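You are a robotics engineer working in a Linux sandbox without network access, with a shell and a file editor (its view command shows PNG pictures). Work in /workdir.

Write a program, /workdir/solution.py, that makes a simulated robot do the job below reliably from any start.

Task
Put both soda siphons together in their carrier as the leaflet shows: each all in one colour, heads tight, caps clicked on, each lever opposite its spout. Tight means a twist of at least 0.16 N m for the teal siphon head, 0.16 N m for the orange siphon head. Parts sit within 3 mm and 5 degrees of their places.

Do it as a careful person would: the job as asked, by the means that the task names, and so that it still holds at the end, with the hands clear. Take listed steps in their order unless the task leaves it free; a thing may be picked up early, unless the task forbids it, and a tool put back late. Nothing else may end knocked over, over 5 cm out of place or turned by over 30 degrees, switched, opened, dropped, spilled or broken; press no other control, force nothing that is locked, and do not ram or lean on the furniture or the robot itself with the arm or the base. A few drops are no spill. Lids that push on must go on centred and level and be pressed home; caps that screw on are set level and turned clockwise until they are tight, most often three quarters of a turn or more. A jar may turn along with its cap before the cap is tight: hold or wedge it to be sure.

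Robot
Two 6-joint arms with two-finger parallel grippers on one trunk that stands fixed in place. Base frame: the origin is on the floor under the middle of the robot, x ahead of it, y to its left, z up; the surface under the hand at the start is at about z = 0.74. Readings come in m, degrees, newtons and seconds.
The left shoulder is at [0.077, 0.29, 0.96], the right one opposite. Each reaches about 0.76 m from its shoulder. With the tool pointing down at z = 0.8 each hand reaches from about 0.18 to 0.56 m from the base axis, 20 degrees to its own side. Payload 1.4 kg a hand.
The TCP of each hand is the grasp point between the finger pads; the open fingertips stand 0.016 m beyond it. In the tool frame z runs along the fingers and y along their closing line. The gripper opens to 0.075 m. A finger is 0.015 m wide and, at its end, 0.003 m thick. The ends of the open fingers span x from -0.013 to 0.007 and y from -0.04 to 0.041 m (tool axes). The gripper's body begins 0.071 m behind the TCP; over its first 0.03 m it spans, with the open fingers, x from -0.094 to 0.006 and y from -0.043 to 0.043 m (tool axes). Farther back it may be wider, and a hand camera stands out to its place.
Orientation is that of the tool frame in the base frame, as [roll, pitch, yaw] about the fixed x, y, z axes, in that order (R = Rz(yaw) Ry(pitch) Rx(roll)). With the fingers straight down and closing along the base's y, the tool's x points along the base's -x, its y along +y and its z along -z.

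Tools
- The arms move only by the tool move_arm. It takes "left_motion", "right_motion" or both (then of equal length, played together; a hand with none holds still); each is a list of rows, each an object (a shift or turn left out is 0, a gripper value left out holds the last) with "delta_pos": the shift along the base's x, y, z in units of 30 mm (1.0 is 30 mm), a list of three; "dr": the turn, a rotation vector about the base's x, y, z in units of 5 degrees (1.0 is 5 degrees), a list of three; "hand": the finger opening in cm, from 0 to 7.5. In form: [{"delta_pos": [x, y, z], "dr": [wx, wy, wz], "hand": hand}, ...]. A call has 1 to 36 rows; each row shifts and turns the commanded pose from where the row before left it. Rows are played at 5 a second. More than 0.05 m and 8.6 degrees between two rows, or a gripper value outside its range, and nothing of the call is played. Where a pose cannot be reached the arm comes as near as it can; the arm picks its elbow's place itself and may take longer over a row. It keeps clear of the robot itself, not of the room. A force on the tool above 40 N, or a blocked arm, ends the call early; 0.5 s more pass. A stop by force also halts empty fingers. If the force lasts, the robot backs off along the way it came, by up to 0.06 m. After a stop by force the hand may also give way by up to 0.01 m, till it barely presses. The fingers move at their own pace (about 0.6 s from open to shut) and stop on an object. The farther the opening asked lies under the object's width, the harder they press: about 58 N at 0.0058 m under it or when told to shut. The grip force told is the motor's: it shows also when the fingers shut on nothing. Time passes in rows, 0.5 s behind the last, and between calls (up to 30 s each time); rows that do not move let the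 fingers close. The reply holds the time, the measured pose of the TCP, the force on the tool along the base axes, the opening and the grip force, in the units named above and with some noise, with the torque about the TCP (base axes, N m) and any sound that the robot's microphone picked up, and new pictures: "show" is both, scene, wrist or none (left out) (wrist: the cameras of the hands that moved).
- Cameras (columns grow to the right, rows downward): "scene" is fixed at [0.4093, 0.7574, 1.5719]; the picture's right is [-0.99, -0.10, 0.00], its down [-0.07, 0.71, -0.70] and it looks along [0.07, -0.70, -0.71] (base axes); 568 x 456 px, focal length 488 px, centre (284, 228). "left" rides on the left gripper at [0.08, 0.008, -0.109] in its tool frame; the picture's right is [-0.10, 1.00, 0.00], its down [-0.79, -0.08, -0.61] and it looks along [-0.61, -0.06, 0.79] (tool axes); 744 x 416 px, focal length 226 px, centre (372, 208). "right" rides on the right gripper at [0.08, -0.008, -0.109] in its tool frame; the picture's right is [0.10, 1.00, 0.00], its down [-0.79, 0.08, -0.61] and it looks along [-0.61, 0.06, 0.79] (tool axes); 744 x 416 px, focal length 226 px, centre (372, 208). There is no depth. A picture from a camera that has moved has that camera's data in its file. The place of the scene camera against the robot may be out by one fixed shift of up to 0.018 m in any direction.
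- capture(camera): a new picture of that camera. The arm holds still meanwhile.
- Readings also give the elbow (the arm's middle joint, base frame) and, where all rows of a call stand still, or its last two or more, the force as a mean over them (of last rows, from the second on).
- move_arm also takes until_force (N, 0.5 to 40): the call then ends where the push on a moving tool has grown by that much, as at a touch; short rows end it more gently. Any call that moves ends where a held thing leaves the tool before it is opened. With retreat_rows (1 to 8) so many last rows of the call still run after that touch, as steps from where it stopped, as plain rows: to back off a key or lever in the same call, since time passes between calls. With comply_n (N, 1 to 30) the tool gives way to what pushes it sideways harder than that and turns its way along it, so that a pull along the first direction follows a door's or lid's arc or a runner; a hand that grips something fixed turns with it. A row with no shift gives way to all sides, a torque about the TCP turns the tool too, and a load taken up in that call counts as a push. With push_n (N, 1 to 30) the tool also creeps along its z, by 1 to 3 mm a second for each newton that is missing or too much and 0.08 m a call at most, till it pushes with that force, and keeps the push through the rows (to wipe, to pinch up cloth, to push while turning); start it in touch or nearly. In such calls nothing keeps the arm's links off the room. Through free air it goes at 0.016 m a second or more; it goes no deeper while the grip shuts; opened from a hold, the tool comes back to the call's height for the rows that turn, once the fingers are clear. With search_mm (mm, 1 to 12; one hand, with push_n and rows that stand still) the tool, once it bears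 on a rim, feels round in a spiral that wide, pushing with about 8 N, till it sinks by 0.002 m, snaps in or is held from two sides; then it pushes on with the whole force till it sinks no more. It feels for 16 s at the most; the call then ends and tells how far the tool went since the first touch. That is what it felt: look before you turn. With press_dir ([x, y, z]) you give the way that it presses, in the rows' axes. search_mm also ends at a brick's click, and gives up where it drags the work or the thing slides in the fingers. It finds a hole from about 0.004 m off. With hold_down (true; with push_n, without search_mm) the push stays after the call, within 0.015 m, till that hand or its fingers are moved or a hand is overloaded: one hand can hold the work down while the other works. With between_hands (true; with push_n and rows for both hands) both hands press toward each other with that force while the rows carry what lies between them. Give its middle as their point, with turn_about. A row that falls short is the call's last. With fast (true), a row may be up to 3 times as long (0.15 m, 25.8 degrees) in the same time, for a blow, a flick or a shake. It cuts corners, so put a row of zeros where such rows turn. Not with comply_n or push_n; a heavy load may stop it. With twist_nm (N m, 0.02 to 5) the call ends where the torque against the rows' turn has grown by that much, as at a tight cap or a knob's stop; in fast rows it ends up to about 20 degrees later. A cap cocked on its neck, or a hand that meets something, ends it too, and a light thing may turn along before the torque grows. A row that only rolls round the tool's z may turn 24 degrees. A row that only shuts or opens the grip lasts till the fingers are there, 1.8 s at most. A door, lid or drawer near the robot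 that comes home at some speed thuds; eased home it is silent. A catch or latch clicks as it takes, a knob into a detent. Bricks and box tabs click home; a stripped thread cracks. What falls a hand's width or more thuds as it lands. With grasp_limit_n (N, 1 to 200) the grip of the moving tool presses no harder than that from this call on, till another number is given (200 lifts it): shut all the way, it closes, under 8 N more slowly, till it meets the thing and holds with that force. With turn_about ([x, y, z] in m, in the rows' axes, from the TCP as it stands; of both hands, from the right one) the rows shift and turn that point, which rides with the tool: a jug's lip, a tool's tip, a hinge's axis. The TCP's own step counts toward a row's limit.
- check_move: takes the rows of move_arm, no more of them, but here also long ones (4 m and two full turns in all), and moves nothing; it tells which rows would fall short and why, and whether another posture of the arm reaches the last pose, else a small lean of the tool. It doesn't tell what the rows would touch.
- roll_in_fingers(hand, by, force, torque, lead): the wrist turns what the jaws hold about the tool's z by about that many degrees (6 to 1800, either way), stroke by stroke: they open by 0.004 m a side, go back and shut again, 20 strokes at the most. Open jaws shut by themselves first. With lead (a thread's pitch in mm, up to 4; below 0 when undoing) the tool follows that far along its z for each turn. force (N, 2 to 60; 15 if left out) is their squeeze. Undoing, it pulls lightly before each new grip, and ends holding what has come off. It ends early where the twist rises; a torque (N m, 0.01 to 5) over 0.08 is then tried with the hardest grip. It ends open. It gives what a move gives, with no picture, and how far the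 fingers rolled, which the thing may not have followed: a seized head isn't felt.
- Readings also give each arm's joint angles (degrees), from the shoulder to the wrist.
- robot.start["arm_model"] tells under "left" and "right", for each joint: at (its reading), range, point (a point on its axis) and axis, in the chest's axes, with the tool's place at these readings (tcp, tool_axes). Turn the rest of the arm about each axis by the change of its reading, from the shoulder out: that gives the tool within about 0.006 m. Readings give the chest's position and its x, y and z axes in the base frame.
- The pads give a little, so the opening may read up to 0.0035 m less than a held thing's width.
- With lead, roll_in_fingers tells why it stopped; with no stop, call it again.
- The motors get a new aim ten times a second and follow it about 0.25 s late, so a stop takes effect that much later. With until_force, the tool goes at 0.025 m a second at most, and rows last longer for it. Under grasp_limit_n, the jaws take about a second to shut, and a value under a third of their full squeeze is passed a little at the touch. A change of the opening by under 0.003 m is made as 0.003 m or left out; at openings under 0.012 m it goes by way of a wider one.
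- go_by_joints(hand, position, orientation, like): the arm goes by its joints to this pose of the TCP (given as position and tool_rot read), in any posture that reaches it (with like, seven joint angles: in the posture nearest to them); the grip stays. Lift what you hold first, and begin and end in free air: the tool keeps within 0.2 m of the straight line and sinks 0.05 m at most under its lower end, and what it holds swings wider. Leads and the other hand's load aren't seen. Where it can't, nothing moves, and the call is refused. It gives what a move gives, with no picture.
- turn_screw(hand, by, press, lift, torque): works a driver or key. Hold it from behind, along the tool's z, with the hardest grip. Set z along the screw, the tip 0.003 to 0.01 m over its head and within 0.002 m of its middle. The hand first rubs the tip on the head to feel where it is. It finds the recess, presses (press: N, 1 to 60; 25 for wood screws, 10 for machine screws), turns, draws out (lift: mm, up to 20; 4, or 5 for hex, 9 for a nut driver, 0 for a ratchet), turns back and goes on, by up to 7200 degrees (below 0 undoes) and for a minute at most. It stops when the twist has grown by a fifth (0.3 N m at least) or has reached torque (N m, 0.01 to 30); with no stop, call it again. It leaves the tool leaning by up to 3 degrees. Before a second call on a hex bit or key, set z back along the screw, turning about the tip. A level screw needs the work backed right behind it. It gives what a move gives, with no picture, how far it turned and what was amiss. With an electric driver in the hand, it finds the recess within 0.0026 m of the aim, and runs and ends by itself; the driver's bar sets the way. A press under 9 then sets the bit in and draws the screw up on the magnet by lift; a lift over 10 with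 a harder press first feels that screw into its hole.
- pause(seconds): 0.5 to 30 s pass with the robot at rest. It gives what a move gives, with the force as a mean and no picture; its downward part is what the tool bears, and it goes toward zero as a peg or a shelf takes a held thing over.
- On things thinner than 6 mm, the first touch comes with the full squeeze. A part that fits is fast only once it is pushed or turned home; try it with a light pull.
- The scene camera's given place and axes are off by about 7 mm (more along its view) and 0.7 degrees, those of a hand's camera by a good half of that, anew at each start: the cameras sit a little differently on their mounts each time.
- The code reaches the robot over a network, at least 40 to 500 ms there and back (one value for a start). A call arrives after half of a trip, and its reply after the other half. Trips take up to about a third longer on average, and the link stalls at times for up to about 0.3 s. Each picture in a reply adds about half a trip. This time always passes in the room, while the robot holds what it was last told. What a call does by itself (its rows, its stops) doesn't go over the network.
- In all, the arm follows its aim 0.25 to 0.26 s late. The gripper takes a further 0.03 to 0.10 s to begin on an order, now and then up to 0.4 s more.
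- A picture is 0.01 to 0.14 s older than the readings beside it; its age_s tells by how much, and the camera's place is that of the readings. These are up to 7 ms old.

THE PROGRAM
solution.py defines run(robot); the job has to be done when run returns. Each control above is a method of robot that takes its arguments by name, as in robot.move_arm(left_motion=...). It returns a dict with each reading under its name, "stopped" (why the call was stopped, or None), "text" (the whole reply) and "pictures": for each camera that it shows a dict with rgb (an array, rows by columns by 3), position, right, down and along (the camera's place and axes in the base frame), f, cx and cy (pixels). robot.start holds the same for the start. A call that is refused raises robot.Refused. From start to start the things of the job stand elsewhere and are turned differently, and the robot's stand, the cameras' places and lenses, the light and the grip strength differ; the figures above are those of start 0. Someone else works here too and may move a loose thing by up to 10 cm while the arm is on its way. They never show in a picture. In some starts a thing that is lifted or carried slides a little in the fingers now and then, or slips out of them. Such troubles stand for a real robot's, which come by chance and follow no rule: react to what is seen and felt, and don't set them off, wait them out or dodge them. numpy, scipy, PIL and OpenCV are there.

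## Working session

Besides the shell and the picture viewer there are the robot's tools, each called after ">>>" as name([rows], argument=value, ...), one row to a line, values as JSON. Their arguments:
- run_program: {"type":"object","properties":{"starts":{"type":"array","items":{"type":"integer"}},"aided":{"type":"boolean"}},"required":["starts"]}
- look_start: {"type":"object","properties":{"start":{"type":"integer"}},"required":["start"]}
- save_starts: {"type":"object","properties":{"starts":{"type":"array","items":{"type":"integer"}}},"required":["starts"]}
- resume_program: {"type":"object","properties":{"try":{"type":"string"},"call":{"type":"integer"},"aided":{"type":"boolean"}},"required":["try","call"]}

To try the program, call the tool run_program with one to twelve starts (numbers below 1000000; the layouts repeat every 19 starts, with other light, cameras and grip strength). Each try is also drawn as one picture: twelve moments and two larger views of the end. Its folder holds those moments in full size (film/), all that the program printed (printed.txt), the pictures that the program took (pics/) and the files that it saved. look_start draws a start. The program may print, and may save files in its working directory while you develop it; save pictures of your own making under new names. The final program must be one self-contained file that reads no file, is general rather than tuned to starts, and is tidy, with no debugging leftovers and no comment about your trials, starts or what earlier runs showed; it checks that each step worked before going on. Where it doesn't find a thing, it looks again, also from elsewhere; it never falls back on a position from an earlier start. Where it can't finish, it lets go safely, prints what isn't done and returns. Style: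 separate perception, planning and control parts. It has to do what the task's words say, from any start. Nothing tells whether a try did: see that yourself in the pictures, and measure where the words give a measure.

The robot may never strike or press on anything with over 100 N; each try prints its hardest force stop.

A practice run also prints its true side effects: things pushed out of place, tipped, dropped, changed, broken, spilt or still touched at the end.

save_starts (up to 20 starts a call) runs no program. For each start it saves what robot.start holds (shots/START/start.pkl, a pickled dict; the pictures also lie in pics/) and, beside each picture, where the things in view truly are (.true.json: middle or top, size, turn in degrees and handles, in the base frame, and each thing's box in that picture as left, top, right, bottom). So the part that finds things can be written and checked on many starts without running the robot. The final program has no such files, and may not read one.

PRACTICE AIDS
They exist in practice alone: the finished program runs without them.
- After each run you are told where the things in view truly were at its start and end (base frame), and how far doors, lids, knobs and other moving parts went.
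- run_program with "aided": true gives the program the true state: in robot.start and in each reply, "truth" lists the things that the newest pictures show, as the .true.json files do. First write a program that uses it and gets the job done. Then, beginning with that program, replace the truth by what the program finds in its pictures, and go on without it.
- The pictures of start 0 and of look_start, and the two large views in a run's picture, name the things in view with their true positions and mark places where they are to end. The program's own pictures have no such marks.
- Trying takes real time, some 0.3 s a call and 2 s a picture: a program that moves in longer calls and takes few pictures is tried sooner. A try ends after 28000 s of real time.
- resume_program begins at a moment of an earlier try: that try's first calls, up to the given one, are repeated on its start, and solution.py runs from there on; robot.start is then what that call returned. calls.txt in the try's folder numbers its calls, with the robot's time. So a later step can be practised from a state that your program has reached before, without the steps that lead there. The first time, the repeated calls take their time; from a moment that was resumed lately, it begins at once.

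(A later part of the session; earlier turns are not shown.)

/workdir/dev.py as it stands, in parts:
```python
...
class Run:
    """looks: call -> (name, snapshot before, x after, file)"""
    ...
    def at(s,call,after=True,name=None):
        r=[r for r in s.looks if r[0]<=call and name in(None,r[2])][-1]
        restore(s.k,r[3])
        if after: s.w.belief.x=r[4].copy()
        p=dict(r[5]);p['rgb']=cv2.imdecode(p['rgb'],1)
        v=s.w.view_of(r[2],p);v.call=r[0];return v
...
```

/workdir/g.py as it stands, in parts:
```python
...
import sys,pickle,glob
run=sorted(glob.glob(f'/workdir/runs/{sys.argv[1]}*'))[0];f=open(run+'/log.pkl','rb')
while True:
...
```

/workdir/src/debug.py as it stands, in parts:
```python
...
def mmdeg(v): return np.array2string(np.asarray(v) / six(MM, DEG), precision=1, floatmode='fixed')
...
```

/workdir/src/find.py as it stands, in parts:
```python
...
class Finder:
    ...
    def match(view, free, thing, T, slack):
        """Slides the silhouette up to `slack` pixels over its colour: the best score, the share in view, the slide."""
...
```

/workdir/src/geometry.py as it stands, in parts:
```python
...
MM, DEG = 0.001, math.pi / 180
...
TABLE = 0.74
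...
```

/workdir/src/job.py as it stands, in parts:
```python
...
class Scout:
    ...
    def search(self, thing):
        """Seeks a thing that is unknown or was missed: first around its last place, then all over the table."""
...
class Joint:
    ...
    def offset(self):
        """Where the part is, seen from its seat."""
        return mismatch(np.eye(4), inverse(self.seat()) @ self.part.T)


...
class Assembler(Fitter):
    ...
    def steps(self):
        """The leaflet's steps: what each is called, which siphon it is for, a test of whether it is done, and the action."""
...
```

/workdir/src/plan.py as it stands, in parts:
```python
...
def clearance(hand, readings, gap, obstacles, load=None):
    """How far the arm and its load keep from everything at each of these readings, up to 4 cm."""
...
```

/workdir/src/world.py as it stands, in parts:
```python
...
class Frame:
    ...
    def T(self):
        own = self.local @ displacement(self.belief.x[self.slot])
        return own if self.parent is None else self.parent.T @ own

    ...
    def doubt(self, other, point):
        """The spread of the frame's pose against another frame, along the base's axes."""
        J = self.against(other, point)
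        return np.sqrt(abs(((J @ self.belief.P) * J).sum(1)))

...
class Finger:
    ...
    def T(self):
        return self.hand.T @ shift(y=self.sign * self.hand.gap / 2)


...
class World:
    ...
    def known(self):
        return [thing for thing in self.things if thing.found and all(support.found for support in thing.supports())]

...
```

>>> run_program(starts=[19,20,21,23,24,25,26,28,29,30,31,34], aided=true)

```text
start 19: the program ran to its end; ended at 576 s after 339 calls; force stops 0; side effects: soda seal0 is still touched; picture: runs/026_start19/film.png
truly, at the start (base frame, m): teal siphon bottle middle [0.461, 0.403, 0.817], turned -59.0 degrees; rubber neck seal middle [0.484, 0.303, 0.747], turned 65.0 degrees; dip tube middle [0.479, -0.183, 0.819], turned -115.0 degrees; brass valve pin middle [0.449, 0.036, 0.756], turned 96.0 degrees; orange siphon bottle middle [0.564, 0.221, 0.817], turned 79.0 degrees; rubber neck seal middle [0.41, 0.047, 0.747], turned 91.0 degrees; dip tube middle [0.452, -0.241, 0.819], turned -115.0 degrees; brass valve pin middle [0.545, -0.345, 0.756], turned 4.0 degrees; teal siphon head middle [0.625, -0.257, 0.756], turned 91.0 degrees; teal lever cap middle [0.635, -0.171, 0.754], turned 176.0 degrees; orange siphon head middle [0.687, -0.354, 0.756], turned 22.0 degrees; orange lever cap middle [0.454, -0.34, 0.754], turned 94.0 degrees; siphon carrier middle [0.55, 0.02, 0.762], turned -90.0 degrees; tube stand middle [0.466, -0.212, 0.769], turned -115.0 degrees
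truly, at the end (base frame, m): teal siphon bottle middle [0.55, 0.083, 0.829], turned -89.0 degrees; rubber neck seal middle [0.549, 0.083, 0.908], turned 51.0 degrees; dip tube middle [0.549, 0.084, 0.856], turned -88.0 degrees; brass valve pin middle [0.449, 0.036, 0.756], turned 96.0 degrees; orange siphon bottle middle [0.55, -0.041, 0.829], turned 49.0 degrees; rubber neck seal middle [0.55, -0.041, 0.908], turned 93.0 degrees; dip tube middle [0.452, -0.241, 0.819], turned -115.0 degrees; brass valve pin middle [0.545, -0.345, 0.756], turned 4.0 degrees; teal siphon head middle [0.625, -0.257, 0.756], turned 91.0 degrees; teal lever cap middle [0.635, -0.171, 0.754], turned 176.0 degrees; orange siphon head middle [0.687, -0.354, 0.756], turned 22.0 degrees; orange lever cap middle [0.454, -0.34, 0.754], turned 94.0 degrees; siphon carrier middle [0.55, 0.02, 0.762], turned -90.0 degrees; soda siphon leaflet middle [0.845, -0.022, 0.873], turned -110.0 degrees; tube stand middle [0.466, -0.212, 0.769], turned -115.0 degrees
Setback: the teal bottle doesn't sit in its place
Setback: the white tube doesn't sit in its place
Setback: the fingers missed the white tube
Setback: the fingers missed the white tube
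Setback: the fingers missed the white tube
Setback: the fingers missed the white tube
fit white tube: 339 calls, 576 s, real 1249 s, cpu 72 s, 358 MB

start 20: the program ran to its end; ended at 1276 s after 822 calls; force stops 0; side effects: none; picture: runs/026_start20/film.png
truly, at the start (base frame, m): teal siphon bottle middle [0.526, 0.494, 0.817], turned 115.0 degrees; rubber neck seal middle [0.458, 0.333, 0.747], turned -131.0 degrees; dip tube middle [0.599, -0.089, 0.819], turned -98.0 degrees; brass valve pin middle [0.387, -0.023, 0.756], turned -84.0 degrees; orange siphon bottle middle [0.337, 0.138, 0.817], turned -58.0 degrees; rubber neck seal middle [0.405, 0.263, 0.747], turned 148.0 degrees; dip tube middle [0.59, -0.153, 0.819], turned -98.0 degrees; brass valve pin middle [0.498, 0.24, 0.756], turned -63.0 degrees; teal siphon head middle [0.481, 0.023, 0.756], turned 12.0 degrees; teal lever cap middle [0.482, 0.118, 0.754], turned -131.0 degrees; orange siphon head middle [0.283, -0.196, 0.756], turned -145.0 degrees; orange lever cap middle [0.413, -0.092, 0.754], turned 161.0 degrees; siphon carrier middle [0.6, 0.17, 0.762], turned -90.0 degrees
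truly, at the end (base frame, m): teal siphon bottle middle [0.601, 0.233, 0.829], turned -157.0 degrees; orange siphon bottle middle [0.599, 0.108, 0.829], turned 57.0 degrees; teal siphon head middle [0.585, 0.235, 0.925], turned -95.0 degrees; teal lever cap middle [0.615, 0.233, 0.957], turned -92.0 degrees; orange siphon head middle [0.584, 0.105, 0.925], turned -80.0 degrees; orange lever cap middle [0.614, 0.109, 0.957], turned -85.0 degrees
Setback: the teal bottle isn't where it was
leave: 822 calls, 1276 s, real 3010 s, cpu 85 s, 340 MB

start 21: the program ran to its end; ended at 524 s after 348 calls; force stops 0; side effects: soda seal1 is still touched; picture: runs/026_start21/film.png
truly, at the start (base frame, m): teal siphon bottle middle [0.41, 0.137, 0.817], turned 29.0 degrees; rubber neck seal middle [0.279, -0.048, 0.747], turned 179.0 degrees; dip tube middle [0.438, -0.241, 0.819], turned -94.0 degrees; brass valve pin middle [0.566, -0.286, 0.756], turned -85.0 degrees; orange siphon bottle middle [0.628, 0.259, 0.817], turned 171.0 degrees; rubber neck seal middle [0.255, 0.195, 0.747], turned -103.0 degrees; dip tube middle [0.433, -0.305, 0.819], turned -94.0 degrees; brass valve pin middle [0.611, -0.312, 0.756], turned -25.0 degrees; teal siphon head middle [0.438, -0.394, 0.756], turned 9.0 degrees; teal lever cap middle [0.336, -0.254, 0.754], turned 14.0 degrees; orange siphon head middle [0.301, -0.406, 0.756], turned -91.0 degrees; orange lever cap middle [0.469, -0.488, 0.754], turned -168.0 degrees; tube stand middle [0.435, -0.273, 0.769], turned -94.0 degrees; siphon carrier middle [0.55, -0.08, 0.762], turned -90.0 degrees
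truly, at the end (base frame, m): teal siphon bottle middle [0.55, -0.02, 0.829], turned -3.0 degrees; rubber neck seal middle [0.549, -0.141, 0.912], turned 126.0 degrees; dip tube middle [0.55, -0.021, 0.856], turned -76.0 degrees; brass valve pin middle [0.566, -0.286, 0.756], turned -85.0 degrees; orange siphon bottle middle [0.55, -0.141, 0.829], turned 125.0 degrees; rubber neck seal middle [0.55, -0.02, 0.908], turned -145.0 degrees; dip tube middle [0.433, -0.305, 0.819], turned -95.0 degrees; teal siphon head middle [0.438, -0.394, 0.756], turned 9.0 degrees; teal lever cap middle [0.336, -0.254, 0.754], turned 14.0 degrees; orange siphon head middle [0.301, -0.406, 0.756], turned -91.0 degrees; orange lever cap middle [0.469, -0.488, 0.754], turned -168.0 degrees; siphon carrier middle [0.55, -0.08, 0.762], turned -90.0 degrees; soda siphon leaflet middle [0.807, -0.088, 0.873], turned -85.0 degrees; tube stand middle [0.436, -0.273, 0.769], turned -94.0 degrees
Setback: stopped in row 2 (right hand): the held thing left the tool; the commanded pose is now the measured one
Setback: the white tube doesn't sit in its place
Setback: the fingers missed the white tube
Setback: the fingers missed the white tube
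Setback: the fingers missed the white tube
Setback: the fingers missed the white tube
fit white tube: 348 calls, 524 s, real 1114 s, cpu 47 s, 346 MB

start 23: the program ran to its end; ended at 461 s after 300 calls; force stops 1, the hardest at 40 N; side effects: soda seal0 is still touched; picture: runs/026_start23/film.png
truly, at the start (base frame, m): teal siphon bottle middle [0.426, 0.13, 0.817], turned 154.0 degrees; rubber neck seal middle [0.472, 0.248, 0.747], turned -75.0 degrees; dip tube middle [0.468, -0.203, 0.819], turned -81.0 degrees; brass valve pin middle [0.284, -0.326, 0.756], turned -143.0 degrees; orange siphon bottle middle [0.597, 0.193, 0.817], turned -86.0 degrees; rubber neck seal middle [0.403, -0.125, 0.747], turned 164.0 degrees; dip tube middle [0.478, -0.266, 0.819], turned -81.0 degrees; brass valve pin middle [0.321, -0.104, 0.756], turned 125.0 degrees; teal siphon head middle [0.281, -0.191, 0.756], turned -138.0 degrees; teal lever cap middle [0.411, -0.016, 0.754], turned -11.0 degrees; orange siphon head middle [0.506, -0.535, 0.756], turned -70.0 degrees; orange lever cap middle [0.577, -0.334, 0.754], turned -132.0 degrees; tube stand middle [0.473, -0.235, 0.769], turned -81.0 degrees; siphon carrier middle [0.55, -0.03, 0.762], turned -90.0 degrees
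truly, at the end (base frame, m): teal siphon bottle middle [0.549, 0.03, 0.83], turned 154.0 degrees; rubber neck seal middle [0.549, 0.03, 0.908], turned -91.0 degrees; dip tube middle [0.548, 0.03, 0.856], turned -60.0 degrees; brass valve pin middle [0.284, -0.326, 0.756], turned -143.0 degrees; orange siphon bottle middle [0.551, -0.091, 0.829], turned -117.0 degrees; rubber neck seal middle [0.551, -0.091, 0.908], turned 168.0 degrees; dip tube middle [0.478, -0.266, 0.819], turned -81.0 degrees; brass valve pin middle [0.321, -0.104, 0.756], turned 125.0 degrees; teal siphon head middle [0.281, -0.191, 0.756], turned -138.0 degrees; teal lever cap middle [0.411, -0.016, 0.754], turned -11.0 degrees; orange siphon head middle [0.506, -0.535, 0.756], turned -70.0 degrees; orange lever cap middle [0.577, -0.334, 0.754], turned -132.0 degrees; siphon carrier middle [0.55, -0.03, 0.762], turned -90.0 degrees; soda siphon leaflet middle [0.838, 0.032, 0.873], turned -75.0 degrees; tube stand middle [0.473, -0.235, 0.769], turned -81.0 degrees
Setback: stopped in row 2 (right hand): the force on the tool passed its limit at 40 N (the readings are from after the stop); the commanded pose is now the measured one
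Setback: the white tube doesn't sit in its place
Setback: the fingers missed the white tube
Setback: the fingers missed the white tube
Setback: the fingers missed the white tube
Setback: the fingers missed the white tube
fit white tube: 300 calls, 461 s, real 985 s, cpu 44 s, 349 MB

start 24: the program ran to its end; ended at 594 s after 389 calls; force stops 0; side effects: none; picture: runs/026_start24/film.png
truly, at the start (base frame, m): teal siphon bottle middle [0.321, 0.178, 0.817], turned 81.0 degrees; rubber neck seal middle [0.62, 0.263, 0.747], turned -106.0 degrees; dip tube middle [0.486, -0.11, 0.819], turned -90.0 degrees; brass valve pin middle [0.51, 0.122, 0.756], turned -146.0 degrees; orange siphon bottle middle [0.499, 0.335, 0.817], turned -110.0 degrees; rubber neck seal middle [0.493, 0.244, 0.747], turned 115.0 degrees; dip tube middle [0.486, -0.174, 0.819], turned -90.0 degrees; brass valve pin middle [0.525, -0.266, 0.756], turned -128.0 degrees; teal siphon head middle [0.384, -0.197, 0.756], turned 138.0 degrees; teal lever cap middle [0.644, -0.152, 0.754], turned -108.0 degrees; orange siphon head middle [0.468, -0.327, 0.756], turned -176.0 degrees; orange lever cap middle [0.471, 0.037, 0.754], turned 43.0 degrees; tube stand middle [0.486, -0.142, 0.769], turned -90.0 degrees; siphon carrier middle [0.6, 0.07, 0.762], turned -90.0 degrees
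truly, at the end (base frame, m): teal siphon bottle middle [0.6, 0.133, 0.829], turned 63.0 degrees; rubber neck seal middle [0.6, 0.134, 0.908], turned -169.0 degrees; dip tube middle [0.537, 0.107, 0.746], turned -177.0 degrees; brass valve pin middle [0.51, 0.122, 0.756], turned -146.0 degrees; orange siphon bottle middle [0.6, 0.007, 0.829], turned -140.0 degrees; rubber neck seal middle [0.601, 0.006, 0.908], turned 102.0 degrees; dip tube middle [0.486, -0.174, 0.819], turned -90.0 degrees; brass valve pin middle [0.525, -0.266, 0.756], turned -128.0 degrees; teal siphon head middle [0.384, -0.197, 0.756], turned 138.0 degrees; teal lever cap middle [0.644, -0.152, 0.754], turned -108.0 degrees; orange siphon head middle [0.468, -0.327, 0.756], turned -176.0 degrees; orange lever cap middle [0.471, 0.037, 0.754], turned 43.0 degrees; siphon carrier middle [0.6, 0.07, 0.762], turned -90.0 degrees; soda siphon leaflet middle [0.812, 0.186, 0.873], turned -79.0 degrees; tube stand middle [0.486, -0.142, 0.769], turned -90.0 degrees
Setback: the white tube doesn't sit in its place
Setback: the fingers missed the white tube
Setback: stopped in row 21 (right hand): the arm was blocked; the commanded pose is now the measured one
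Setback: the white tube stops short of its seat
Setback: the white tube doesn't sit in its place
Setback: the fingers missed the white tube
fit white tube: 389 calls, 594 s, real 1269 s, cpu 54 s, 354 MB

start 25: the program ran to its end; ended at 536 s after 264 calls; force stops 0; side effects: soda seal0 is still touched; picture: runs/026_start25/film.png
truly, at the start (base frame, m): teal siphon bottle middle [0.504, 0.135, 0.817], turned 48.0 degrees; rubber neck seal middle [0.331, 0.07, 0.747], turned -35.0 degrees; dip tube middle [0.389, -0.304, 0.819], turned -94.0 degrees; brass valve pin middle [0.355, -0.167, 0.756], turned 117.0 degrees; orange siphon bottle middle [0.279, 0.155, 0.817], turned 113.0 degrees; rubber neck seal middle [0.413, -0.18, 0.747], turned 92.0 degrees; dip tube middle [0.385, -0.368, 0.819], turned -94.0 degrees; brass valve pin middle [0.464, -0.329, 0.756], turned 170.0 degrees; teal siphon head middle [0.281, -0.544, 0.756], turned 134.0 degrees; teal lever cap middle [0.533, -0.309, 0.754], turned -82.0 degrees; orange siphon head middle [0.477, -0.559, 0.756], turned 17.0 degrees; orange lever cap middle [0.624, -0.395, 0.754], turned 172.0 degrees; tube stand middle [0.387, -0.336, 0.769], turned -94.0 degrees; siphon carrier middle [0.5, -0.13, 0.762], turned -90.0 degrees
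truly, at the end (base frame, m): teal siphon bottle middle [0.5, -0.07, 0.829], turned 33.0 degrees; rubber neck seal middle [0.499, -0.07, 0.908], turned -70.0 degrees; dip tube middle [0.5, -0.068, 0.857], turned -62.0 degrees; orange siphon bottle middle [0.501, -0.193, 0.829], turned 51.0 degrees; rubber neck seal middle [0.502, -0.193, 0.908], turned 106.0 degrees; dip tube middle [0.385, -0.368, 0.819], turned -95.0 degrees; brass valve pin middle [0.464, -0.329, 0.756], turned 170.0 degrees; teal siphon head middle [0.281, -0.544, 0.756], turned 134.0 degrees; teal lever cap middle [0.533, -0.309, 0.754], turned -82.0 degrees; orange siphon head middle [0.477, -0.559, 0.756], turned 17.0 degrees; orange lever cap middle [0.624, -0.395, 0.754], turned 172.0 degrees; siphon carrier middle [0.5, -0.13, 0.762], turned -90.0 degrees; soda siphon leaflet middle [0.76, -0.099, 0.873], turned -70.0 degrees; tube stand middle [0.388, -0.336, 0.769], turned -95.0 degrees
Setback: the white tube doesn't sit in its place
Setback: the fingers missed the white tube
Setback: the fingers missed the white tube
Setback: the fingers missed the white tube
Setback: the fingers missed the white tube
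Setback: the fingers missed the white tube
fit white tube: 264 calls, 536 s, real 1055 s, cpu 40 s, 339 MB

start 26: the program ran to its end; ended at 1605 s after 868 calls; force stops 0; side effects: none; picture: runs/026_start26/film.png
truly, at the start (base frame, m): teal siphon bottle middle [0.661, 0.285, 0.817], turned 161.0 degrees; rubber neck seal middle [0.42, 0.181, 0.747], turned 4.0 degrees; dip tube middle [0.453, -0.297, 0.819], turned -79.0 degrees; brass valve pin middle [0.397, -0.212, 0.756], turned -176.0 degrees; orange siphon bottle middle [0.377, 0.267, 0.817], turned 59.0 degrees; rubber neck seal middle [0.469, 0.107, 0.747], turned 71.0 degrees; dip tube middle [0.465, -0.36, 0.819], turned -79.0 degrees; brass valve pin middle [0.513, 0.159, 0.756], turned -99.0 degrees; teal siphon head middle [0.399, -0.451, 0.756], turned 67.0 degrees; teal lever cap middle [0.639, -0.373, 0.754], turned -109.0 degrees; orange siphon head middle [0.287, -0.202, 0.756], turned 140.0 degrees; orange lever cap middle [0.639, -0.464, 0.754], turned 30.0 degrees; siphon carrier middle [0.55, -0.08, 0.762], turned -90.0 degrees; tube stand middle [0.459, -0.328, 0.769], turned -79.0 degrees
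truly, at the end (base frame, m): teal siphon bottle middle [0.549, -0.018, 0.829], turned -151.0 degrees; brass valve pin middle [0.55, -0.141, 0.949], turned -177.0 degrees; orange siphon bottle middle [0.549, -0.141, 0.829], turned 117.0 degrees; teal siphon head middle [0.534, -0.018, 0.925], turned -90.0 degrees; teal lever cap middle [0.564, -0.018, 0.957], turned -88.0 degrees; orange siphon head middle [0.534, -0.14, 0.925], turned -93.0 degrees; orange lever cap middle [0.564, -0.142, 0.957], turned -93.0 degrees; tube stand middle [0.46, -0.328, 0.769], turned -79.0 degrees; siphon carrier middle [0.55, -0.08, 0.762], turned -90.0 degrees
Setback: the red seal doesn't go in
Setback: the red seal doesn't go in
Setback: the orange cap isn't where it was
leave: 868 calls, 1604 s, real 3568 s, cpu 98 s, 348 MB

start 28: the program ran to its end; ended at 319 s after 175 calls; force stops 0; side effects: none; picture: runs/026_start28/film.png
truly, at the start (base frame, m): teal siphon bottle middle [0.367, 0.195, 0.817], turned 176.0 degrees; rubber neck seal middle [0.499, 0.161, 0.747], turned -10.0 degrees; dip tube middle [0.494, -0.119, 0.819], turned -92.0 degrees; brass valve pin middle [0.487, 0.043, 0.756], turned 86.0 degrees; orange siphon bottle middle [0.61, 0.331, 0.817], turned -28.0 degrees; rubber neck seal middle [0.386, 0.413, 0.747], turned -69.0 degrees; dip tube middle [0.492, -0.183, 0.819], turned -92.0 degrees; brass valve pin middle [0.562, -0.145, 0.756], turned -77.0 degrees; teal siphon head middle [0.614, -0.263, 0.756], turned -165.0 degrees; teal lever cap middle [0.434, -0.04, 0.754], turned -70.0 degrees; orange siphon head middle [0.55, -0.38, 0.756], turned -56.0 degrees; orange lever cap middle [0.319, -0.149, 0.754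], turned 114.0 degrees; siphon carrier middle [0.6, 0.07, 0.762], turned -90.0 degrees; tube stand middle [0.493, -0.151, 0.769], turned -92.0 degrees
truly, at the end (base frame, m): teal siphon bottle middle [0.599, 0.131, 0.829], turned 178.0 degrees; rubber neck seal middle [0.499, 0.161, 0.747], turned -10.0 degrees; dip tube middle [0.494, -0.119, 0.819], turned -92.0 degrees; brass valve pin middle [0.487, 0.043, 0.756], turned 86.0 degrees; orange siphon bottle middle [0.61, 0.331, 0.817], turned -28.0 degrees; rubber neck seal middle [0.386, 0.413, 0.747], turned -69.0 degrees; dip tube middle [0.492, -0.183, 0.819], turned -92.0 degrees; teal siphon head middle [0.614, -0.263, 0.756], turned -165.0 degrees; orange siphon head middle [0.55, -0.38, 0.756], turned -56.0 degrees; orange lever cap middle [0.319, -0.149, 0.754], turned 114.0 degrees; siphon carrier middle [0.6, 0.07, 0.762], turned -90.0 degrees; soda siphon leaflet middle [0.796, 0.076, 0.873], turned -92.0 degrees; tube stand middle [0.493, -0.151, 0.769], turned -92.0 degrees
Setback: the teal bottle doesn't sit in its place
Setback: the teal bottle doesn't sit in its place
Setback: the teal bottle doesn't sit in its place
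Setback: the teal bottle doesn't sit in its place
Setback: the left hand finds no free way
Setback: the left hand finds no free way
fit teal bottle: 175 calls, 319 s, real 767 s, cpu 90 s, 349 MB

start 29: the program ran to its end; ended at 276 s after 136 calls; force stops 0; side effects: none; picture: runs/026_start29/film.png
truly, at the start (base frame, m): teal siphon bottle middle [0.422, 0.138, 0.817], turned 77.0 degrees; rubber neck seal middle [0.582, 0.268, 0.747], turned -115.0 degrees; dip tube middle [0.534, -0.316, 0.819], turned -93.0 degrees; brass valve pin middle [0.459, -0.034, 0.756], turned 42.0 degrees; orange siphon bottle middle [0.565, 0.139, 0.817], turned 4.0 degrees; rubber neck seal middle [0.452, 0.219, 0.747], turned -75.0 degrees; dip tube middle [0.531, -0.38, 0.819], turned -93.0 degrees; brass valve pin middle [0.436, -0.163, 0.756], turned 53.0 degrees; teal siphon head middle [0.765, -0.343, 0.756], turned -57.0 degrees; teal lever cap middle [0.451, -0.105, 0.754], turned -73.0 degrees; orange siphon head middle [0.405, -0.252, 0.756], turned 29.0 degrees; orange lever cap middle [0.483, -0.489, 0.754], turned 5.0 degrees; tube stand middle [0.532, -0.348, 0.769], turned -93.0 degrees; siphon carrier middle [0.6, -0.08, 0.762], turned -90.0 degrees
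truly, at the end (base frame, m): teal siphon bottle middle [0.599, -0.017, 0.829], turned 63.0 degrees; rubber neck seal middle [0.662, 0.056, 0.747], turned 75.0 degrees; dip tube middle [0.534, -0.316, 0.819], turned -93.0 degrees; brass valve pin middle [0.459, -0.034, 0.756], turned 42.0 degrees; orange siphon bottle middle [0.601, -0.141, 0.829], turned -31.0 degrees; rubber neck seal middle [0.452, 0.219, 0.747], turned -75.0 degrees; dip tube middle [0.531, -0.38, 0.819], turned -93.0 degrees; brass valve pin middle [0.436, -0.163, 0.756], turned 53.0 degrees; teal siphon head middle [0.765, -0.343, 0.756], turned -57.0 degrees; teal lever cap middle [0.451, -0.105, 0.754], turned -73.0 degrees; orange siphon head middle [0.405, -0.252, 0.756], turned 29.0 degrees; orange lever cap middle [0.483, -0.489, 0.754], turned 5.0 degrees; siphon carrier middle [0.6, -0.08, 0.762], turned -90.0 degrees; soda siphon leaflet middle [0.788, 0.036, 0.873], turned -86.0 degrees; tube stand middle [0.532, -0.348, 0.769], turned -93.0 degrees
Setback: stopped in row 7 (right hand): the held thing left the tool; the commanded pose is now the measured one
Setback: stopped in row 17 (left hand): the held thing left the tool; the commanded pose is now the measured one
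Setback: there is no way to bring the red seal to its place
Setback: there is no way to bring the red seal to its place
Setback: there is no way to bring the red seal to its place
Setback: there is no way to bring the red seal to its place
fit red seal: 136 calls, 276 s, real 496 s, cpu 25 s, 346 MB

start 30: the program ran to its end; ended at 583 s after 386 calls; force stops 0; side effects: none; picture: runs/026_start30/film.png
truly, at the start (base frame, m): teal siphon bottle middle [0.294, 0.173, 0.817], turned 22.0 degrees; rubber neck seal middle [0.364, -0.134, 0.747], turned 20.0 degrees; dip tube middle [0.366, -0.215, 0.819], turned -118.0 degrees; brass valve pin middle [0.261, -0.333, 0.756], turned 114.0 degrees; orange siphon bottle middle [0.401, 0.341, 0.817], turned 26.0 degrees; rubber neck seal middle [0.426, 0.16, 0.747], turned 88.0 degrees; dip tube middle [0.336, -0.272, 0.819], turned -118.0 degrees; brass valve pin middle [0.482, 0.11, 0.756], turned 162.0 degrees; teal siphon head middle [0.413, -0.624, 0.756], turned -123.0 degrees; teal lever cap middle [0.374, -0.006, 0.754], turned 34.0 degrees; orange siphon head middle [0.388, -0.469, 0.756], turned -154.0 degrees; orange lever cap middle [0.539, -0.313, 0.754], turned 65.0 degrees; tube stand middle [0.351, -0.243, 0.769], turned -118.0 degrees; siphon carrier middle [0.5, -0.08, 0.762], turned -90.0 degrees; soda siphon leaflet middle [0.697, -0.015, 0.873], turned -86.0 degrees
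truly, at the end (base frame, m): teal siphon bottle middle [0.5, -0.018, 0.829], turned -10.0 degrees; rubber neck seal middle [0.501, -0.143, 0.908], turned -24.0 degrees; dip tube middle [0.499, -0.018, 0.856], turned -117.0 degrees; brass valve pin middle [0.261, -0.333, 0.756], turned 114.0 degrees; orange siphon bottle middle [0.501, -0.142, 0.829], turned -30.0 degrees; rubber neck seal middle [0.499, -0.019, 0.908], turned 65.0 degrees; dip tube middle [0.501, -0.143, 0.856], turned -106.0 degrees; brass valve pin middle [0.482, 0.11, 0.756], turned 162.0 degrees; teal siphon head middle [0.413, -0.624, 0.756], turned -123.0 degrees; teal lever cap middle [0.374, -0.006, 0.754], turned 34.0 degrees; orange siphon head middle [0.388, -0.469, 0.756], turned -154.0 degrees; siphon carrier middle [0.5, -0.08, 0.762], turned -90.0 degrees; tube stand middle [0.352, -0.243, 0.769], turned -117.0 degrees; soda siphon leaflet middle [0.697, -0.015, 0.873], turned -86.0 degrees
Setback: the white tube doesn't sit in its place
Setback: the fingers missed the white tube
Setback: the fingers missed the white tube
Setback: the fingers missed the white tube
Setback: the fingers missed the white tube
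Setback: the white tube doesn't sit in its place
fit white tube: 386 calls, 582 s, real 1227 s, cpu 51 s, 346 MB

start 31: the program ran to its end; ended at 747 s after 449 calls; force stops 0; side effects: none; picture: runs/026_start31/film.png
truly, at the start (base frame, m): teal siphon bottle middle [0.486, 0.554, 0.817], turned -39.0 degrees; rubber neck seal middle [0.561, 0.254, 0.747], turned -50.0 degrees; dip tube middle [0.506, -0.145, 0.819], turned -111.0 degrees; brass valve pin middle [0.37, -0.001, 0.756], turned 61.0 degrees; orange siphon bottle middle [0.362, 0.144, 0.817], turned -17.0 degrees; rubber neck seal middle [0.305, 0.028, 0.747], turned 114.0 degrees; dip tube middle [0.482, -0.205, 0.819], turned -111.0 degrees; brass valve pin middle [0.44, 0.241, 0.756], turned -8.0 degrees; teal siphon head middle [0.676, -0.139, 0.756], turned -5.0 degrees; teal lever cap middle [0.477, -0.345, 0.754], turned 38.0 degrees; orange siphon head middle [0.715, -0.311, 0.756], turned 60.0 degrees; orange lever cap middle [0.478, 0.01, 0.754], turned 9.0 degrees; siphon carrier middle [0.6, 0.07, 0.762], turned -90.0 degrees; tube stand middle [0.494, -0.175, 0.769], turned -111.0 degrees
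truly, at the end (base frame, m): teal siphon bottle middle [0.602, 0.133, 0.829], turned -9.0 degrees; orange siphon bottle middle [0.601, 0.007, 0.829], turned -46.0 degrees; dip tube middle [0.603, 0.007, 0.856], turned -91.0 degrees; brass valve pin middle [0.44, 0.241, 0.756], turned -8.0 degrees; teal siphon head middle [0.586, 0.133, 0.925], turned -92.0 degrees; teal lever cap middle [0.477, -0.345, 0.754], turned 38.0 degrees; orange siphon head middle [0.695, -0.296, 0.755], turned 71.0 degrees; siphon carrier middle [0.6, 0.07, 0.762], turned -90.0 degrees; tube stand middle [0.494, -0.175, 0.769], turned -111.0 degrees; soda siphon leaflet middle [0.916, 0.155, 0.873], turned -103.0 degrees
Setback: stopped in row 8 (right hand): the held thing left the tool; the commanded pose is now the measured one
Setback: there is no way to bring the orange head to its place
Setback: there is no way to bring the orange head to its place
Setback: there is no way to bring the orange head to its place
Setback: there is no way to bring the orange head to its place
Setback: there is no way to bring the orange head to its place
fit orange head: 449 calls, 747 s, real 1807 s, cpu 76 s, 346 MB

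start 34: the program ran to its end; ended at 512 s after 328 calls; force stops 0; side effects: soda seal1 is still touched; picture: runs/026_start34/film.png
truly, at the start (base frame, m): teal siphon bottle middle [0.627, 0.298, 0.817], turned 22.0 degrees; rubber neck seal middle [0.333, -0.101, 0.747], turned 124.0 degrees; dip tube middle [0.46, -0.287, 0.819], turned -95.0 degrees; brass valve pin middle [0.453, 0.021, 0.756], turned -17.0 degrees; orange siphon bottle middle [0.373, 0.181, 0.817], turned -75.0 degrees; rubber neck seal middle [0.615, 0.111, 0.747], turned -76.0 degrees; dip tube middle [0.454, -0.351, 0.819], turned -95.0 degrees; brass valve pin middle [0.504, -0.045, 0.756], turned 128.0 degrees; teal siphon head middle [0.413, -0.205, 0.756], turned -113.0 degrees; teal lever cap middle [0.501, -0.511, 0.754], turned 104.0 degrees; orange siphon head middle [0.582, -0.344, 0.756], turned 158.0 degrees; orange lever cap middle [0.702, -0.448, 0.754], turned -43.0 degrees; tube stand middle [0.457, -0.319, 0.769], turned -95.0 degrees; siphon carrier middle [0.6, -0.13, 0.762], turned -90.0 degrees
truly, at the end (base frame, m): teal siphon bottle middle [0.6, -0.067, 0.829], turned -8.0 degrees; rubber neck seal middle [0.601, -0.19, 0.908], turned 78.0 degrees; dip tube middle [0.6, -0.066, 0.856], turned -74.0 degrees; brass valve pin middle [0.453, 0.021, 0.756], turned -17.0 degrees; orange siphon bottle middle [0.6, -0.191, 0.829], turned -119.0 degrees; rubber neck seal middle [0.6, -0.066, 0.908], turned -92.0 degrees; dip tube middle [0.455, -0.351, 0.819], turned -96.0 degrees; brass valve pin middle [0.504, -0.045, 0.756], turned 128.0 degrees; teal siphon head middle [0.413, -0.205, 0.756], turned -113.0 degrees; teal lever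 cap middle [0.501, -0.511, 0.754], turned 104.0 degrees; orange siphon head middle [0.582, -0.344, 0.756], turned 158.0 degrees; orange lever cap middle [0.702, -0.448, 0.754], turned -43.0 degrees; siphon carrier middle [0.6, -0.13, 0.762], turned -90.0 degrees; soda siphon leaflet middle [0.869, -0.119, 0.873], turned -108.0 degrees; tube stand middle [0.458, -0.319, 0.769], turned -96.0 degrees
Setback: the teal bottle doesn't go in
Setback: the teal bottle doesn't sit in its place
Setback: the white tube doesn't sit in its place
Setback: the fingers missed the white tube
Setback: the fingers missed the white tube
Setback: the fingers missed the white tube
fit white tube: 328 calls, 512 s, real 1092 s, cpu 40 s, 349 MB
```

```bash
cd /workdir; awk 'NR%8==2' ps.log | cut -c1-70 | head -12; for d in runs/026*; do echo $d $(grep -h -E "BEGIN|END" $d/log.txt | awk '{print $4}') $(grep -h FOUND $d/log.txt | cut -c19-42) $(grep FOUND $d/log.txt | grep -o '[a-z]*??'); done
```

```text
20:06:16 0 Mem: 3984 338 3444 13 423 3646 0.31
20:10:16 0 Mem: 3984 2359 1175 13 675 1624 5.49
20:14:17 0 Mem: 3984 2461 1004 13 748 1522 1.09
20:18:17 0 Mem: 3984 2337 1358 13 519 1646 0.69
20:22:17 0 Mem: 3984 2168 1582 13 464 1815 0.31
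20:26:17 0 Mem: 3984 1468 2185 13 562 2516 0.13
20:30:17 0 Mem: 3984 912 3058 13 244 3072 0.19
20:34:18 0 Mem: 3984 907 3100 13 203 3077 0.15
20:38:18 0 Mem: 3984 719 3284 13 208 3265 0.01
20:42:18 0 Mem: 3984 698 3329 13 161 3286 0.03
20:46:18 0 Mem: 3984 708 3312 13 175 3276 0.01
20:50:18 0 Mem: 3984 705 3321 13 163 3279 0.02
runs/026_start19 20:06:28 20:27:17 D edge -0.606 vs -0.618
runs/026_start20 20:07:13 20:57:23 D edge -0.462 vs -0.472
runs/026_start21 20:07:12 20:25:46 D edge -0.710 vs -0.720
runs/026_start23 20:07:08 20:23:32 D edge -0.662 vs -0.681
runs/026_start24 20:08:01 20:29:10 D edge -0.558 vs -0.568
runs/026_start25 20:07:09 20:24:44 D edge -0.766 vs -0.770
runs/026_start26 20:07:54 21:07:22 D edge -0.710 vs -0.718
runs/026_start28 20:06:30 20:19:17 D edge -0.558 vs -0.574 ocap??
runs/026_start29 20:06:31 20:14:47 D edge -0.710 vs -0.719
runs/026_start30 20:07:57 20:28:24 D edge -0.714 vs -0.717
runs/026_start31 20:06:28 20:36:35 D edge -0.554 vs -0.567
runs/026_start34 20:07:54 20:26:06 D edge -0.766 vs -0.773
```

```bash
cd /workdir && cat > l.py <<'EOF'
"""l.py run first last [width] [regex]: log lines, compact"""
import sys,glob,re
f=sorted(glob.glob(f'/workdir/runs/{sys.argv[1]}*'))[0]+'/log.txt';W=int(sys.argv[4]) if len(sys.argv)>4 else 150
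for l in open(f):
    m=re.match(r'\s*(\d+)\s+([\d.]+) +(.*)',l)
    if m and int(sys.argv[2])<=int(m[1])<=int(sys.argv[3]) and (len(sys.argv)<6 or re.search(sys.argv[5],m[3])):
        t=re.sub(r'\s+',' ',m[3]).replace('[ ','[').replace('-0.0','0').replace('0.0 ','0 ')
        t=re.sub(r'^run (\w)\w+ (\d+) rows miss \[.*?\]',r'run \1 \2',t);t=re.sub(r'^look (\w)\w+ cam',r'look \1',t)
        print(m[1],t[:W])
EOF
python3 l.py 026_start25 0 999 130 "STEP|SETB|confirmed" | head -12; python3 l.py 026_start25 0 999 130 | awk '/push_home/{n++} n==5' | head -14
```

```text
0 STEP survey
26 STEP fit teal bottle
64 confirmed [-0.6 -0.3 0.7 -0.2 -0.2 0] [([0.501, 068, 0.829], 0, 33.0, 0.752)]
64 STEP fit orange bottle
97 confirmed [1.3 1.6 0.4 0.6 -0.1 0.0] [([0.501, -0.193, 0.829], 0, 52.0, 0.752)]
97 STEP fit red seal
136 confirmed [0.5 -0.3 0.1 0.3 0.7 0] [([0.501, 069, 0.908], 0, -66.0, 0.9)]
136 STEP fit red seal
175 confirmed [0.3 -0.1 -0.1 0.1 0.3 0] [([0.502, -0.193, 0.908], 0, 106.0, 0.9)]
175 STEP fit white tube
205 SETBACK the white tube doesn't sit in its place
205 STEP fit white tube
198 push_home 
199 run r 18 [3.9 1.8 4.6 0.1 -0.9 0]
200 run r 3 [2.8 1.4 4.1 0.2 -0.9 0.1]
201 look r 0.8mm 0.13deg wcarrier:138/99^1.3 tbottle:310/98^1.4 obottle:114/86^1.3 wtube:56/99 rseal:162/99^1.4 rseal:68/99^3.7
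201 home [0.5 -4.3 3.6 -0.6 0.3 0.0]
202 fingers (0.0329,) 32.8
203 run r 5 [-2.3 -1.5 -4.3 -0.3 0.7 0]
203 confirm 
204 look r 0.4mm 0.07deg wcarrier:53/99 tbottle:242/87 wtube:62/99^2.4 rseal:70/99 rseal:59/74
205 look l 0.7mm 0.03deg wcarrier:113/99 tbottle:196/98 obottle:119/99 bstand:179/99 wtube:42/98^3.0 wtube:123/99 thead:99/98 ohead:86
205 SETBACK the white tube doesn't sit in its place
205 STEP fit white tube
205 recover 
206 take white tube left lean 68 at [0.48 07 0.79] q [-43. 27. 108. -25. 8. 7.]
```

```bash
cd /workdir && for s in 19 28 34; do echo "== $s"; grep -B6 -m1 "SETBACK the teal bottle doesn't sit" runs/026_start$s/log.txt | sed -E 's/ +/ /g' | cut -c1-150 | grep -v -E "fingers|confirm"; done; echo == 23;  grep -B7 -m1 "SETBACK" runs/026_start23/log.txt | sed -E 's/ +/ /g' | cut -c1-140; echo == 21;  grep -B5 -m1 "SETBACK" runs/026_start21/log.txt | sed -E 's/ +/ /g' | cut -c1-140
```

```text
== 19
 58 129.6 home [-0.8 0.2 1.1 -0.3 0.1 0.0]
 60 133.4 run left 5 rows miss [-0.1 0.2 0.2 -0.4 -0.1 0. ] [-0.1 -1.1 -1.7 -0.0 -0.0 -0.1]
 61 133.4 look left cam 0.9mm 0.04deg wcarrier:402/99 tbottle:366/96^2.8 obottle:442/99 bstand:144/99^1.0 thead:202/99^1.1 ohead:110/99^1.1 tcap:57/98
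 62 133.4 look scene cam 0.1mm 0.01deg wcarrier:174/97 tbottle:106/98 obottle:209/99 bstand:74/99 ohead:54/86 tcap:34/99 rseal:56/99 rseal:63/99 bpin:
 62 133.4 SETBACK the teal bottle doesn't sit in its place
== 28
 67 134.6 home [-1.4 0.9 0.9 0.4 0.3 -0.0]
 69 138.2 run left 5 rows miss [-0.1 0.6 -0.1 -0.3 0. -0. ] [ 0.9 -0.8 -4.3 0.1 0.2 -0.0]
 70 138.2 look left cam 1.1mm 0.08deg wcarrier:400/99^1.2 tbottle:307/99^1.3 thead:260/96^1.5 bpin:110/97^1.4
 71 138.2 look right cam 0.1mm 0.02deg wcarrier:644/99 tbottle:164/99^1.2 obottle:126/97 rseal:168/99
 71 138.2 SETBACK the teal bottle doesn't sit in its place
== 34
 105 160.5 home [ 0.0 -1.6 0.6 0.4 0.1 -0.0]
 107 164.0 run left 5 rows miss [ 0. 0.2 0.5 -0.9 -0. 0. ] [ 1.2 -0.5 -2.6 -0.2 -0.2 0.0]
 108 164.0 look left cam 0.4mm 0.07deg wcarrier:319/98 tbottle:391/96^3.1 ohead:180/99
 109 164.0 look right cam 0.0mm 0.01deg wcarrier:636/99 tbottle:287/97 obottle:350/99 rseal:33/74 bpin:146/99 bpin:146/99
 109 164.0 SETBACK the teal bottle doesn't sit in its place
== 23
 143 223.2 take red seal right lean 30 at [ 0.4 -0.14 0.74] q [ 28. 29. 127. -6. -1. 2.]
 144 227.0 run right 10 rows miss [-0.1 0.2 -0.1 0. 0. 0.1] [ 0.4 -0.4 -0.7 -0.1 0.1 0.1]
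 145 227.0 look right cam 0.9mm 0.07deg wcarrier:293/98 bstand:609/96 wtube:357/99 wtube:416/99 tcap:135/99 rseal:158/99 bpin:233/85
 145 227.0 trim 0 calls [-0.6 -0.9 -0.7 0.0 0.1 -0.2] -> [-0.6 -0.9 -0.7 0.0 0.1 -0.2] True
 146 229.9 run right 5 rows miss [ 0.1 -0.1 0.4 -0.4 0. 0.2] [-1.4 -0.3 -0.7 -0.0 -0.1 0.3]
 147 229.9 look right cam 0.5mm 0.05deg wcarrier:219/97 bstand:486/95 wtube:182/99 wtube:319/99 thead:202/98 tcap:90/99 rseal:176/99 bpin:27
 148 231.8 TEXT ['stopped in row 2 (right hand): the force on the tool passed its limit at 40 N (the readings are from after the stop); the 
 150 233.8 SETBACK stopped in row 2 (right hand): the force on the tool passed its limit at 40 N (the readings are from after the stop); the
== 21
 204 299.4 trim 5 calls [-0.2 -0.8 1.4 -0.3 -0.8 0.0] -> [ 0.2 0.2 -0.3 -0.8 -0.9 0.7] True
 205 299.4 look right cam 0.3mm 0.08deg wcarrier:498/98 tbottle:162/87 obottle:249/99 rseal:116/99 rseal:136/97 bpin:42/99 bpin:108/98
 206 299.4 look left cam 0.2mm 0.01deg obottle:218/99 bstand:227/99 wtube:188/99 wtube:74/99 thead:49/75 ohead:180/98 tcap:62/99 ocap:60/99 
 206 299.4 OFFSET [ 0.2 0.4 10.0 -1.3 0.1 0.0] +- [0.2 0.2 0.2 0.3 0.3 0.1]
 208 303.0 TEXT ['stopped in row 2 (right hand): the held thing left the tool; the commanded pose is now the measured one']
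 210 305.4 SETBACK stopped in row 2 (right hand): the held thing left the tool; the commanded pose is now the measured one
```

```bash
cd /workdir && cat > t20.py <<'EOF'
exec(open('/workdir/dev.py').read())
for n,c in (('026_start19',62),('026_start28',71),('026_start34',109)):
    r=Run(n);r.at(c);j=r.k.steps()[0].action.args[0];print(n,mmdeg(j.offset()),(j.base.T[2,3]-TABLE)/MM,(j.part.T[2,3]-TABLE)/MM,mmdeg(j.part.doubt(j.base,j.part.T[:3,3])))
r=Run('026_start23');c=r.calls[148];print(c[3]);print({k:v for k,v in c[4].items() if k.startswith('right')});print(r.calls[146][4]['right_position'])
v=r.at(147);h=r.w.hands['right']
for t in r.w.known():
    print(t.name,round(clearance(h,h.reading[None],h.gap,[(t.shape,t.T,0)])[0]/MM,1),end='; ')
r=Run('026_start21')
for k in range(200,212):
    c=r.calls[k];print(k,c[2],c[4].get('right_finger_gap'),c[4].get('right_finger_force'),[(t['centre'],t['tilt']) for t in c[4].get('truth',[]) if 'seal' in t['name'] and t['centre'][1]<-0.1])
EOF
python3 t20.py | cut -c1-420; python3 l.py 026_start29 0 999 110 "SETB|take|fingers|find r" | tail -12
```

```text
026_start19 [-1.2  0.7 -3.1  0.4 -0.1  0.0] 0.0 8.86291395274097 [0.7 0.4 0.2 0.2 0.5 0.0]
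026_start28 [-3.1  1.4  0.5  0.3  1.4 -0.0] 0.0 12.547001420174064 [0.8 0.4 0.3 0.2 0.6 0.0]
026_start34 [-1.7 -0.6 -1.8  0.2  1.0 -0.0] 0.0 10.215719819835932 [0.7 0.5 0.3 0.3 0.4 0.0]
{'right_motion': [{'delta_pos': [-0.04597091116145628, -0.16569140242895336, -0.6098175121440527], 'dr': [-0.287762866194811, 0.04468099083069477, -0.1182359665507913]}, {'delta_pos': [0.01793225260935764, 0.13724772314245387, 0.49131927108108653], 'dr': [0.2617329706591853, -0.05949457684611124, 0.11483331165418188]}]}
{'right_position': [0.399, -0.127, 0.7564], 'right_tool_rot': [-177.4, 28.9, -149.8], 'right_wrist_force': [-1.2, -1.6, 2.4], 'right_wrist_torque': [0.16, 0.02, 0.07], 'right_finger_gap': 0.0429, 'right_finger_force': 0.1, 'right_joint angles': [27.9, 29.7, 0.0, 127.1, -5.8, 91.6, -2.0], 'right_elbow': [0.1929, -0.229, 1.1888], "right joints allow a turn about the tool's z of": [120.0, -120.0]}
[0.4004, -0.1256, 0.7639]
paper leaflet 9.5; wood carrier 9.5; teal bottle 9.5; orange bottle 9.5; brown stand 9.5; white tube 9.5; white tube 9.5; teal head 9.5; orange head 9.5; teal cap 9.5; orange cap 9.5; red seal 7.7; red seal 9.5; brass pin 9.5; brass pin 9.5; 200 move_arm 0.025 1.0 [([0.55, -0.141, 0.92], 1)]
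201 move_arm 0.025 1.3 [([0.55, -0.141, 0.919], 1)]
202 move_arm 0.025 0.9 [([0.55, -0.14, 0.919], 1)]
203 move_arm 0.025 1.6 [([0.55, -0.14, 0.918], 1)]
204 move_arm 0.025 1.8 [([0.55, -0.141, 0.918], 1)]
205 capture None None [([0.55, -0.141, 0.918], 1)]
206 capture None None [([0.55, -0.141, 0.918], 1)]
207 move_arm 0.025 1.7 [([0.55, -0.141, 0.917], 1)]
208 move_arm 0.0203 6.9 [([0.55, -0.141, 0.908], 0)]
209 pause 0.0179 13.9 [([0.55, -0.141, 0.908], 0)]
210 go_by_joints 0.0203 7.0 [([0.55, -0.141, 0.908], 0)]
211 pause 0.0208 6.0 [([0.55, -0.141, 0.908], 0)]
57 fingers (0.0461,) 46.2
60 take orange bottle right lean 60 at [0.57 0.14 0.74] q [40. 56. 64. -2. 5. 2.]
73 fingers (0, 40) 29.4
76 SETBACK stopped in row 7 (right hand): the held thing left the tool; the commanded pose is now the measured on
78 fingers (np.float64(0.0476),) 47.9
81 take orange bottle right lean 60 at [0.57 0.14 0.74] q [40. 56. 65. -3. 5. 2.]
89 fingers (0, 40) 29.4
111 fingers (0.045399999999999996,) 45.1
114 take red seal left lean 52 at [0.59 0.27 0.74] q [-5. 46. 112. -30. 3. 4.]
123 fingers (0, 1.5) 24.1
130 fingers (np.float64(0.043),) 43.0
133 find red seal 0.59 [0.67 0.05 0.75]
```

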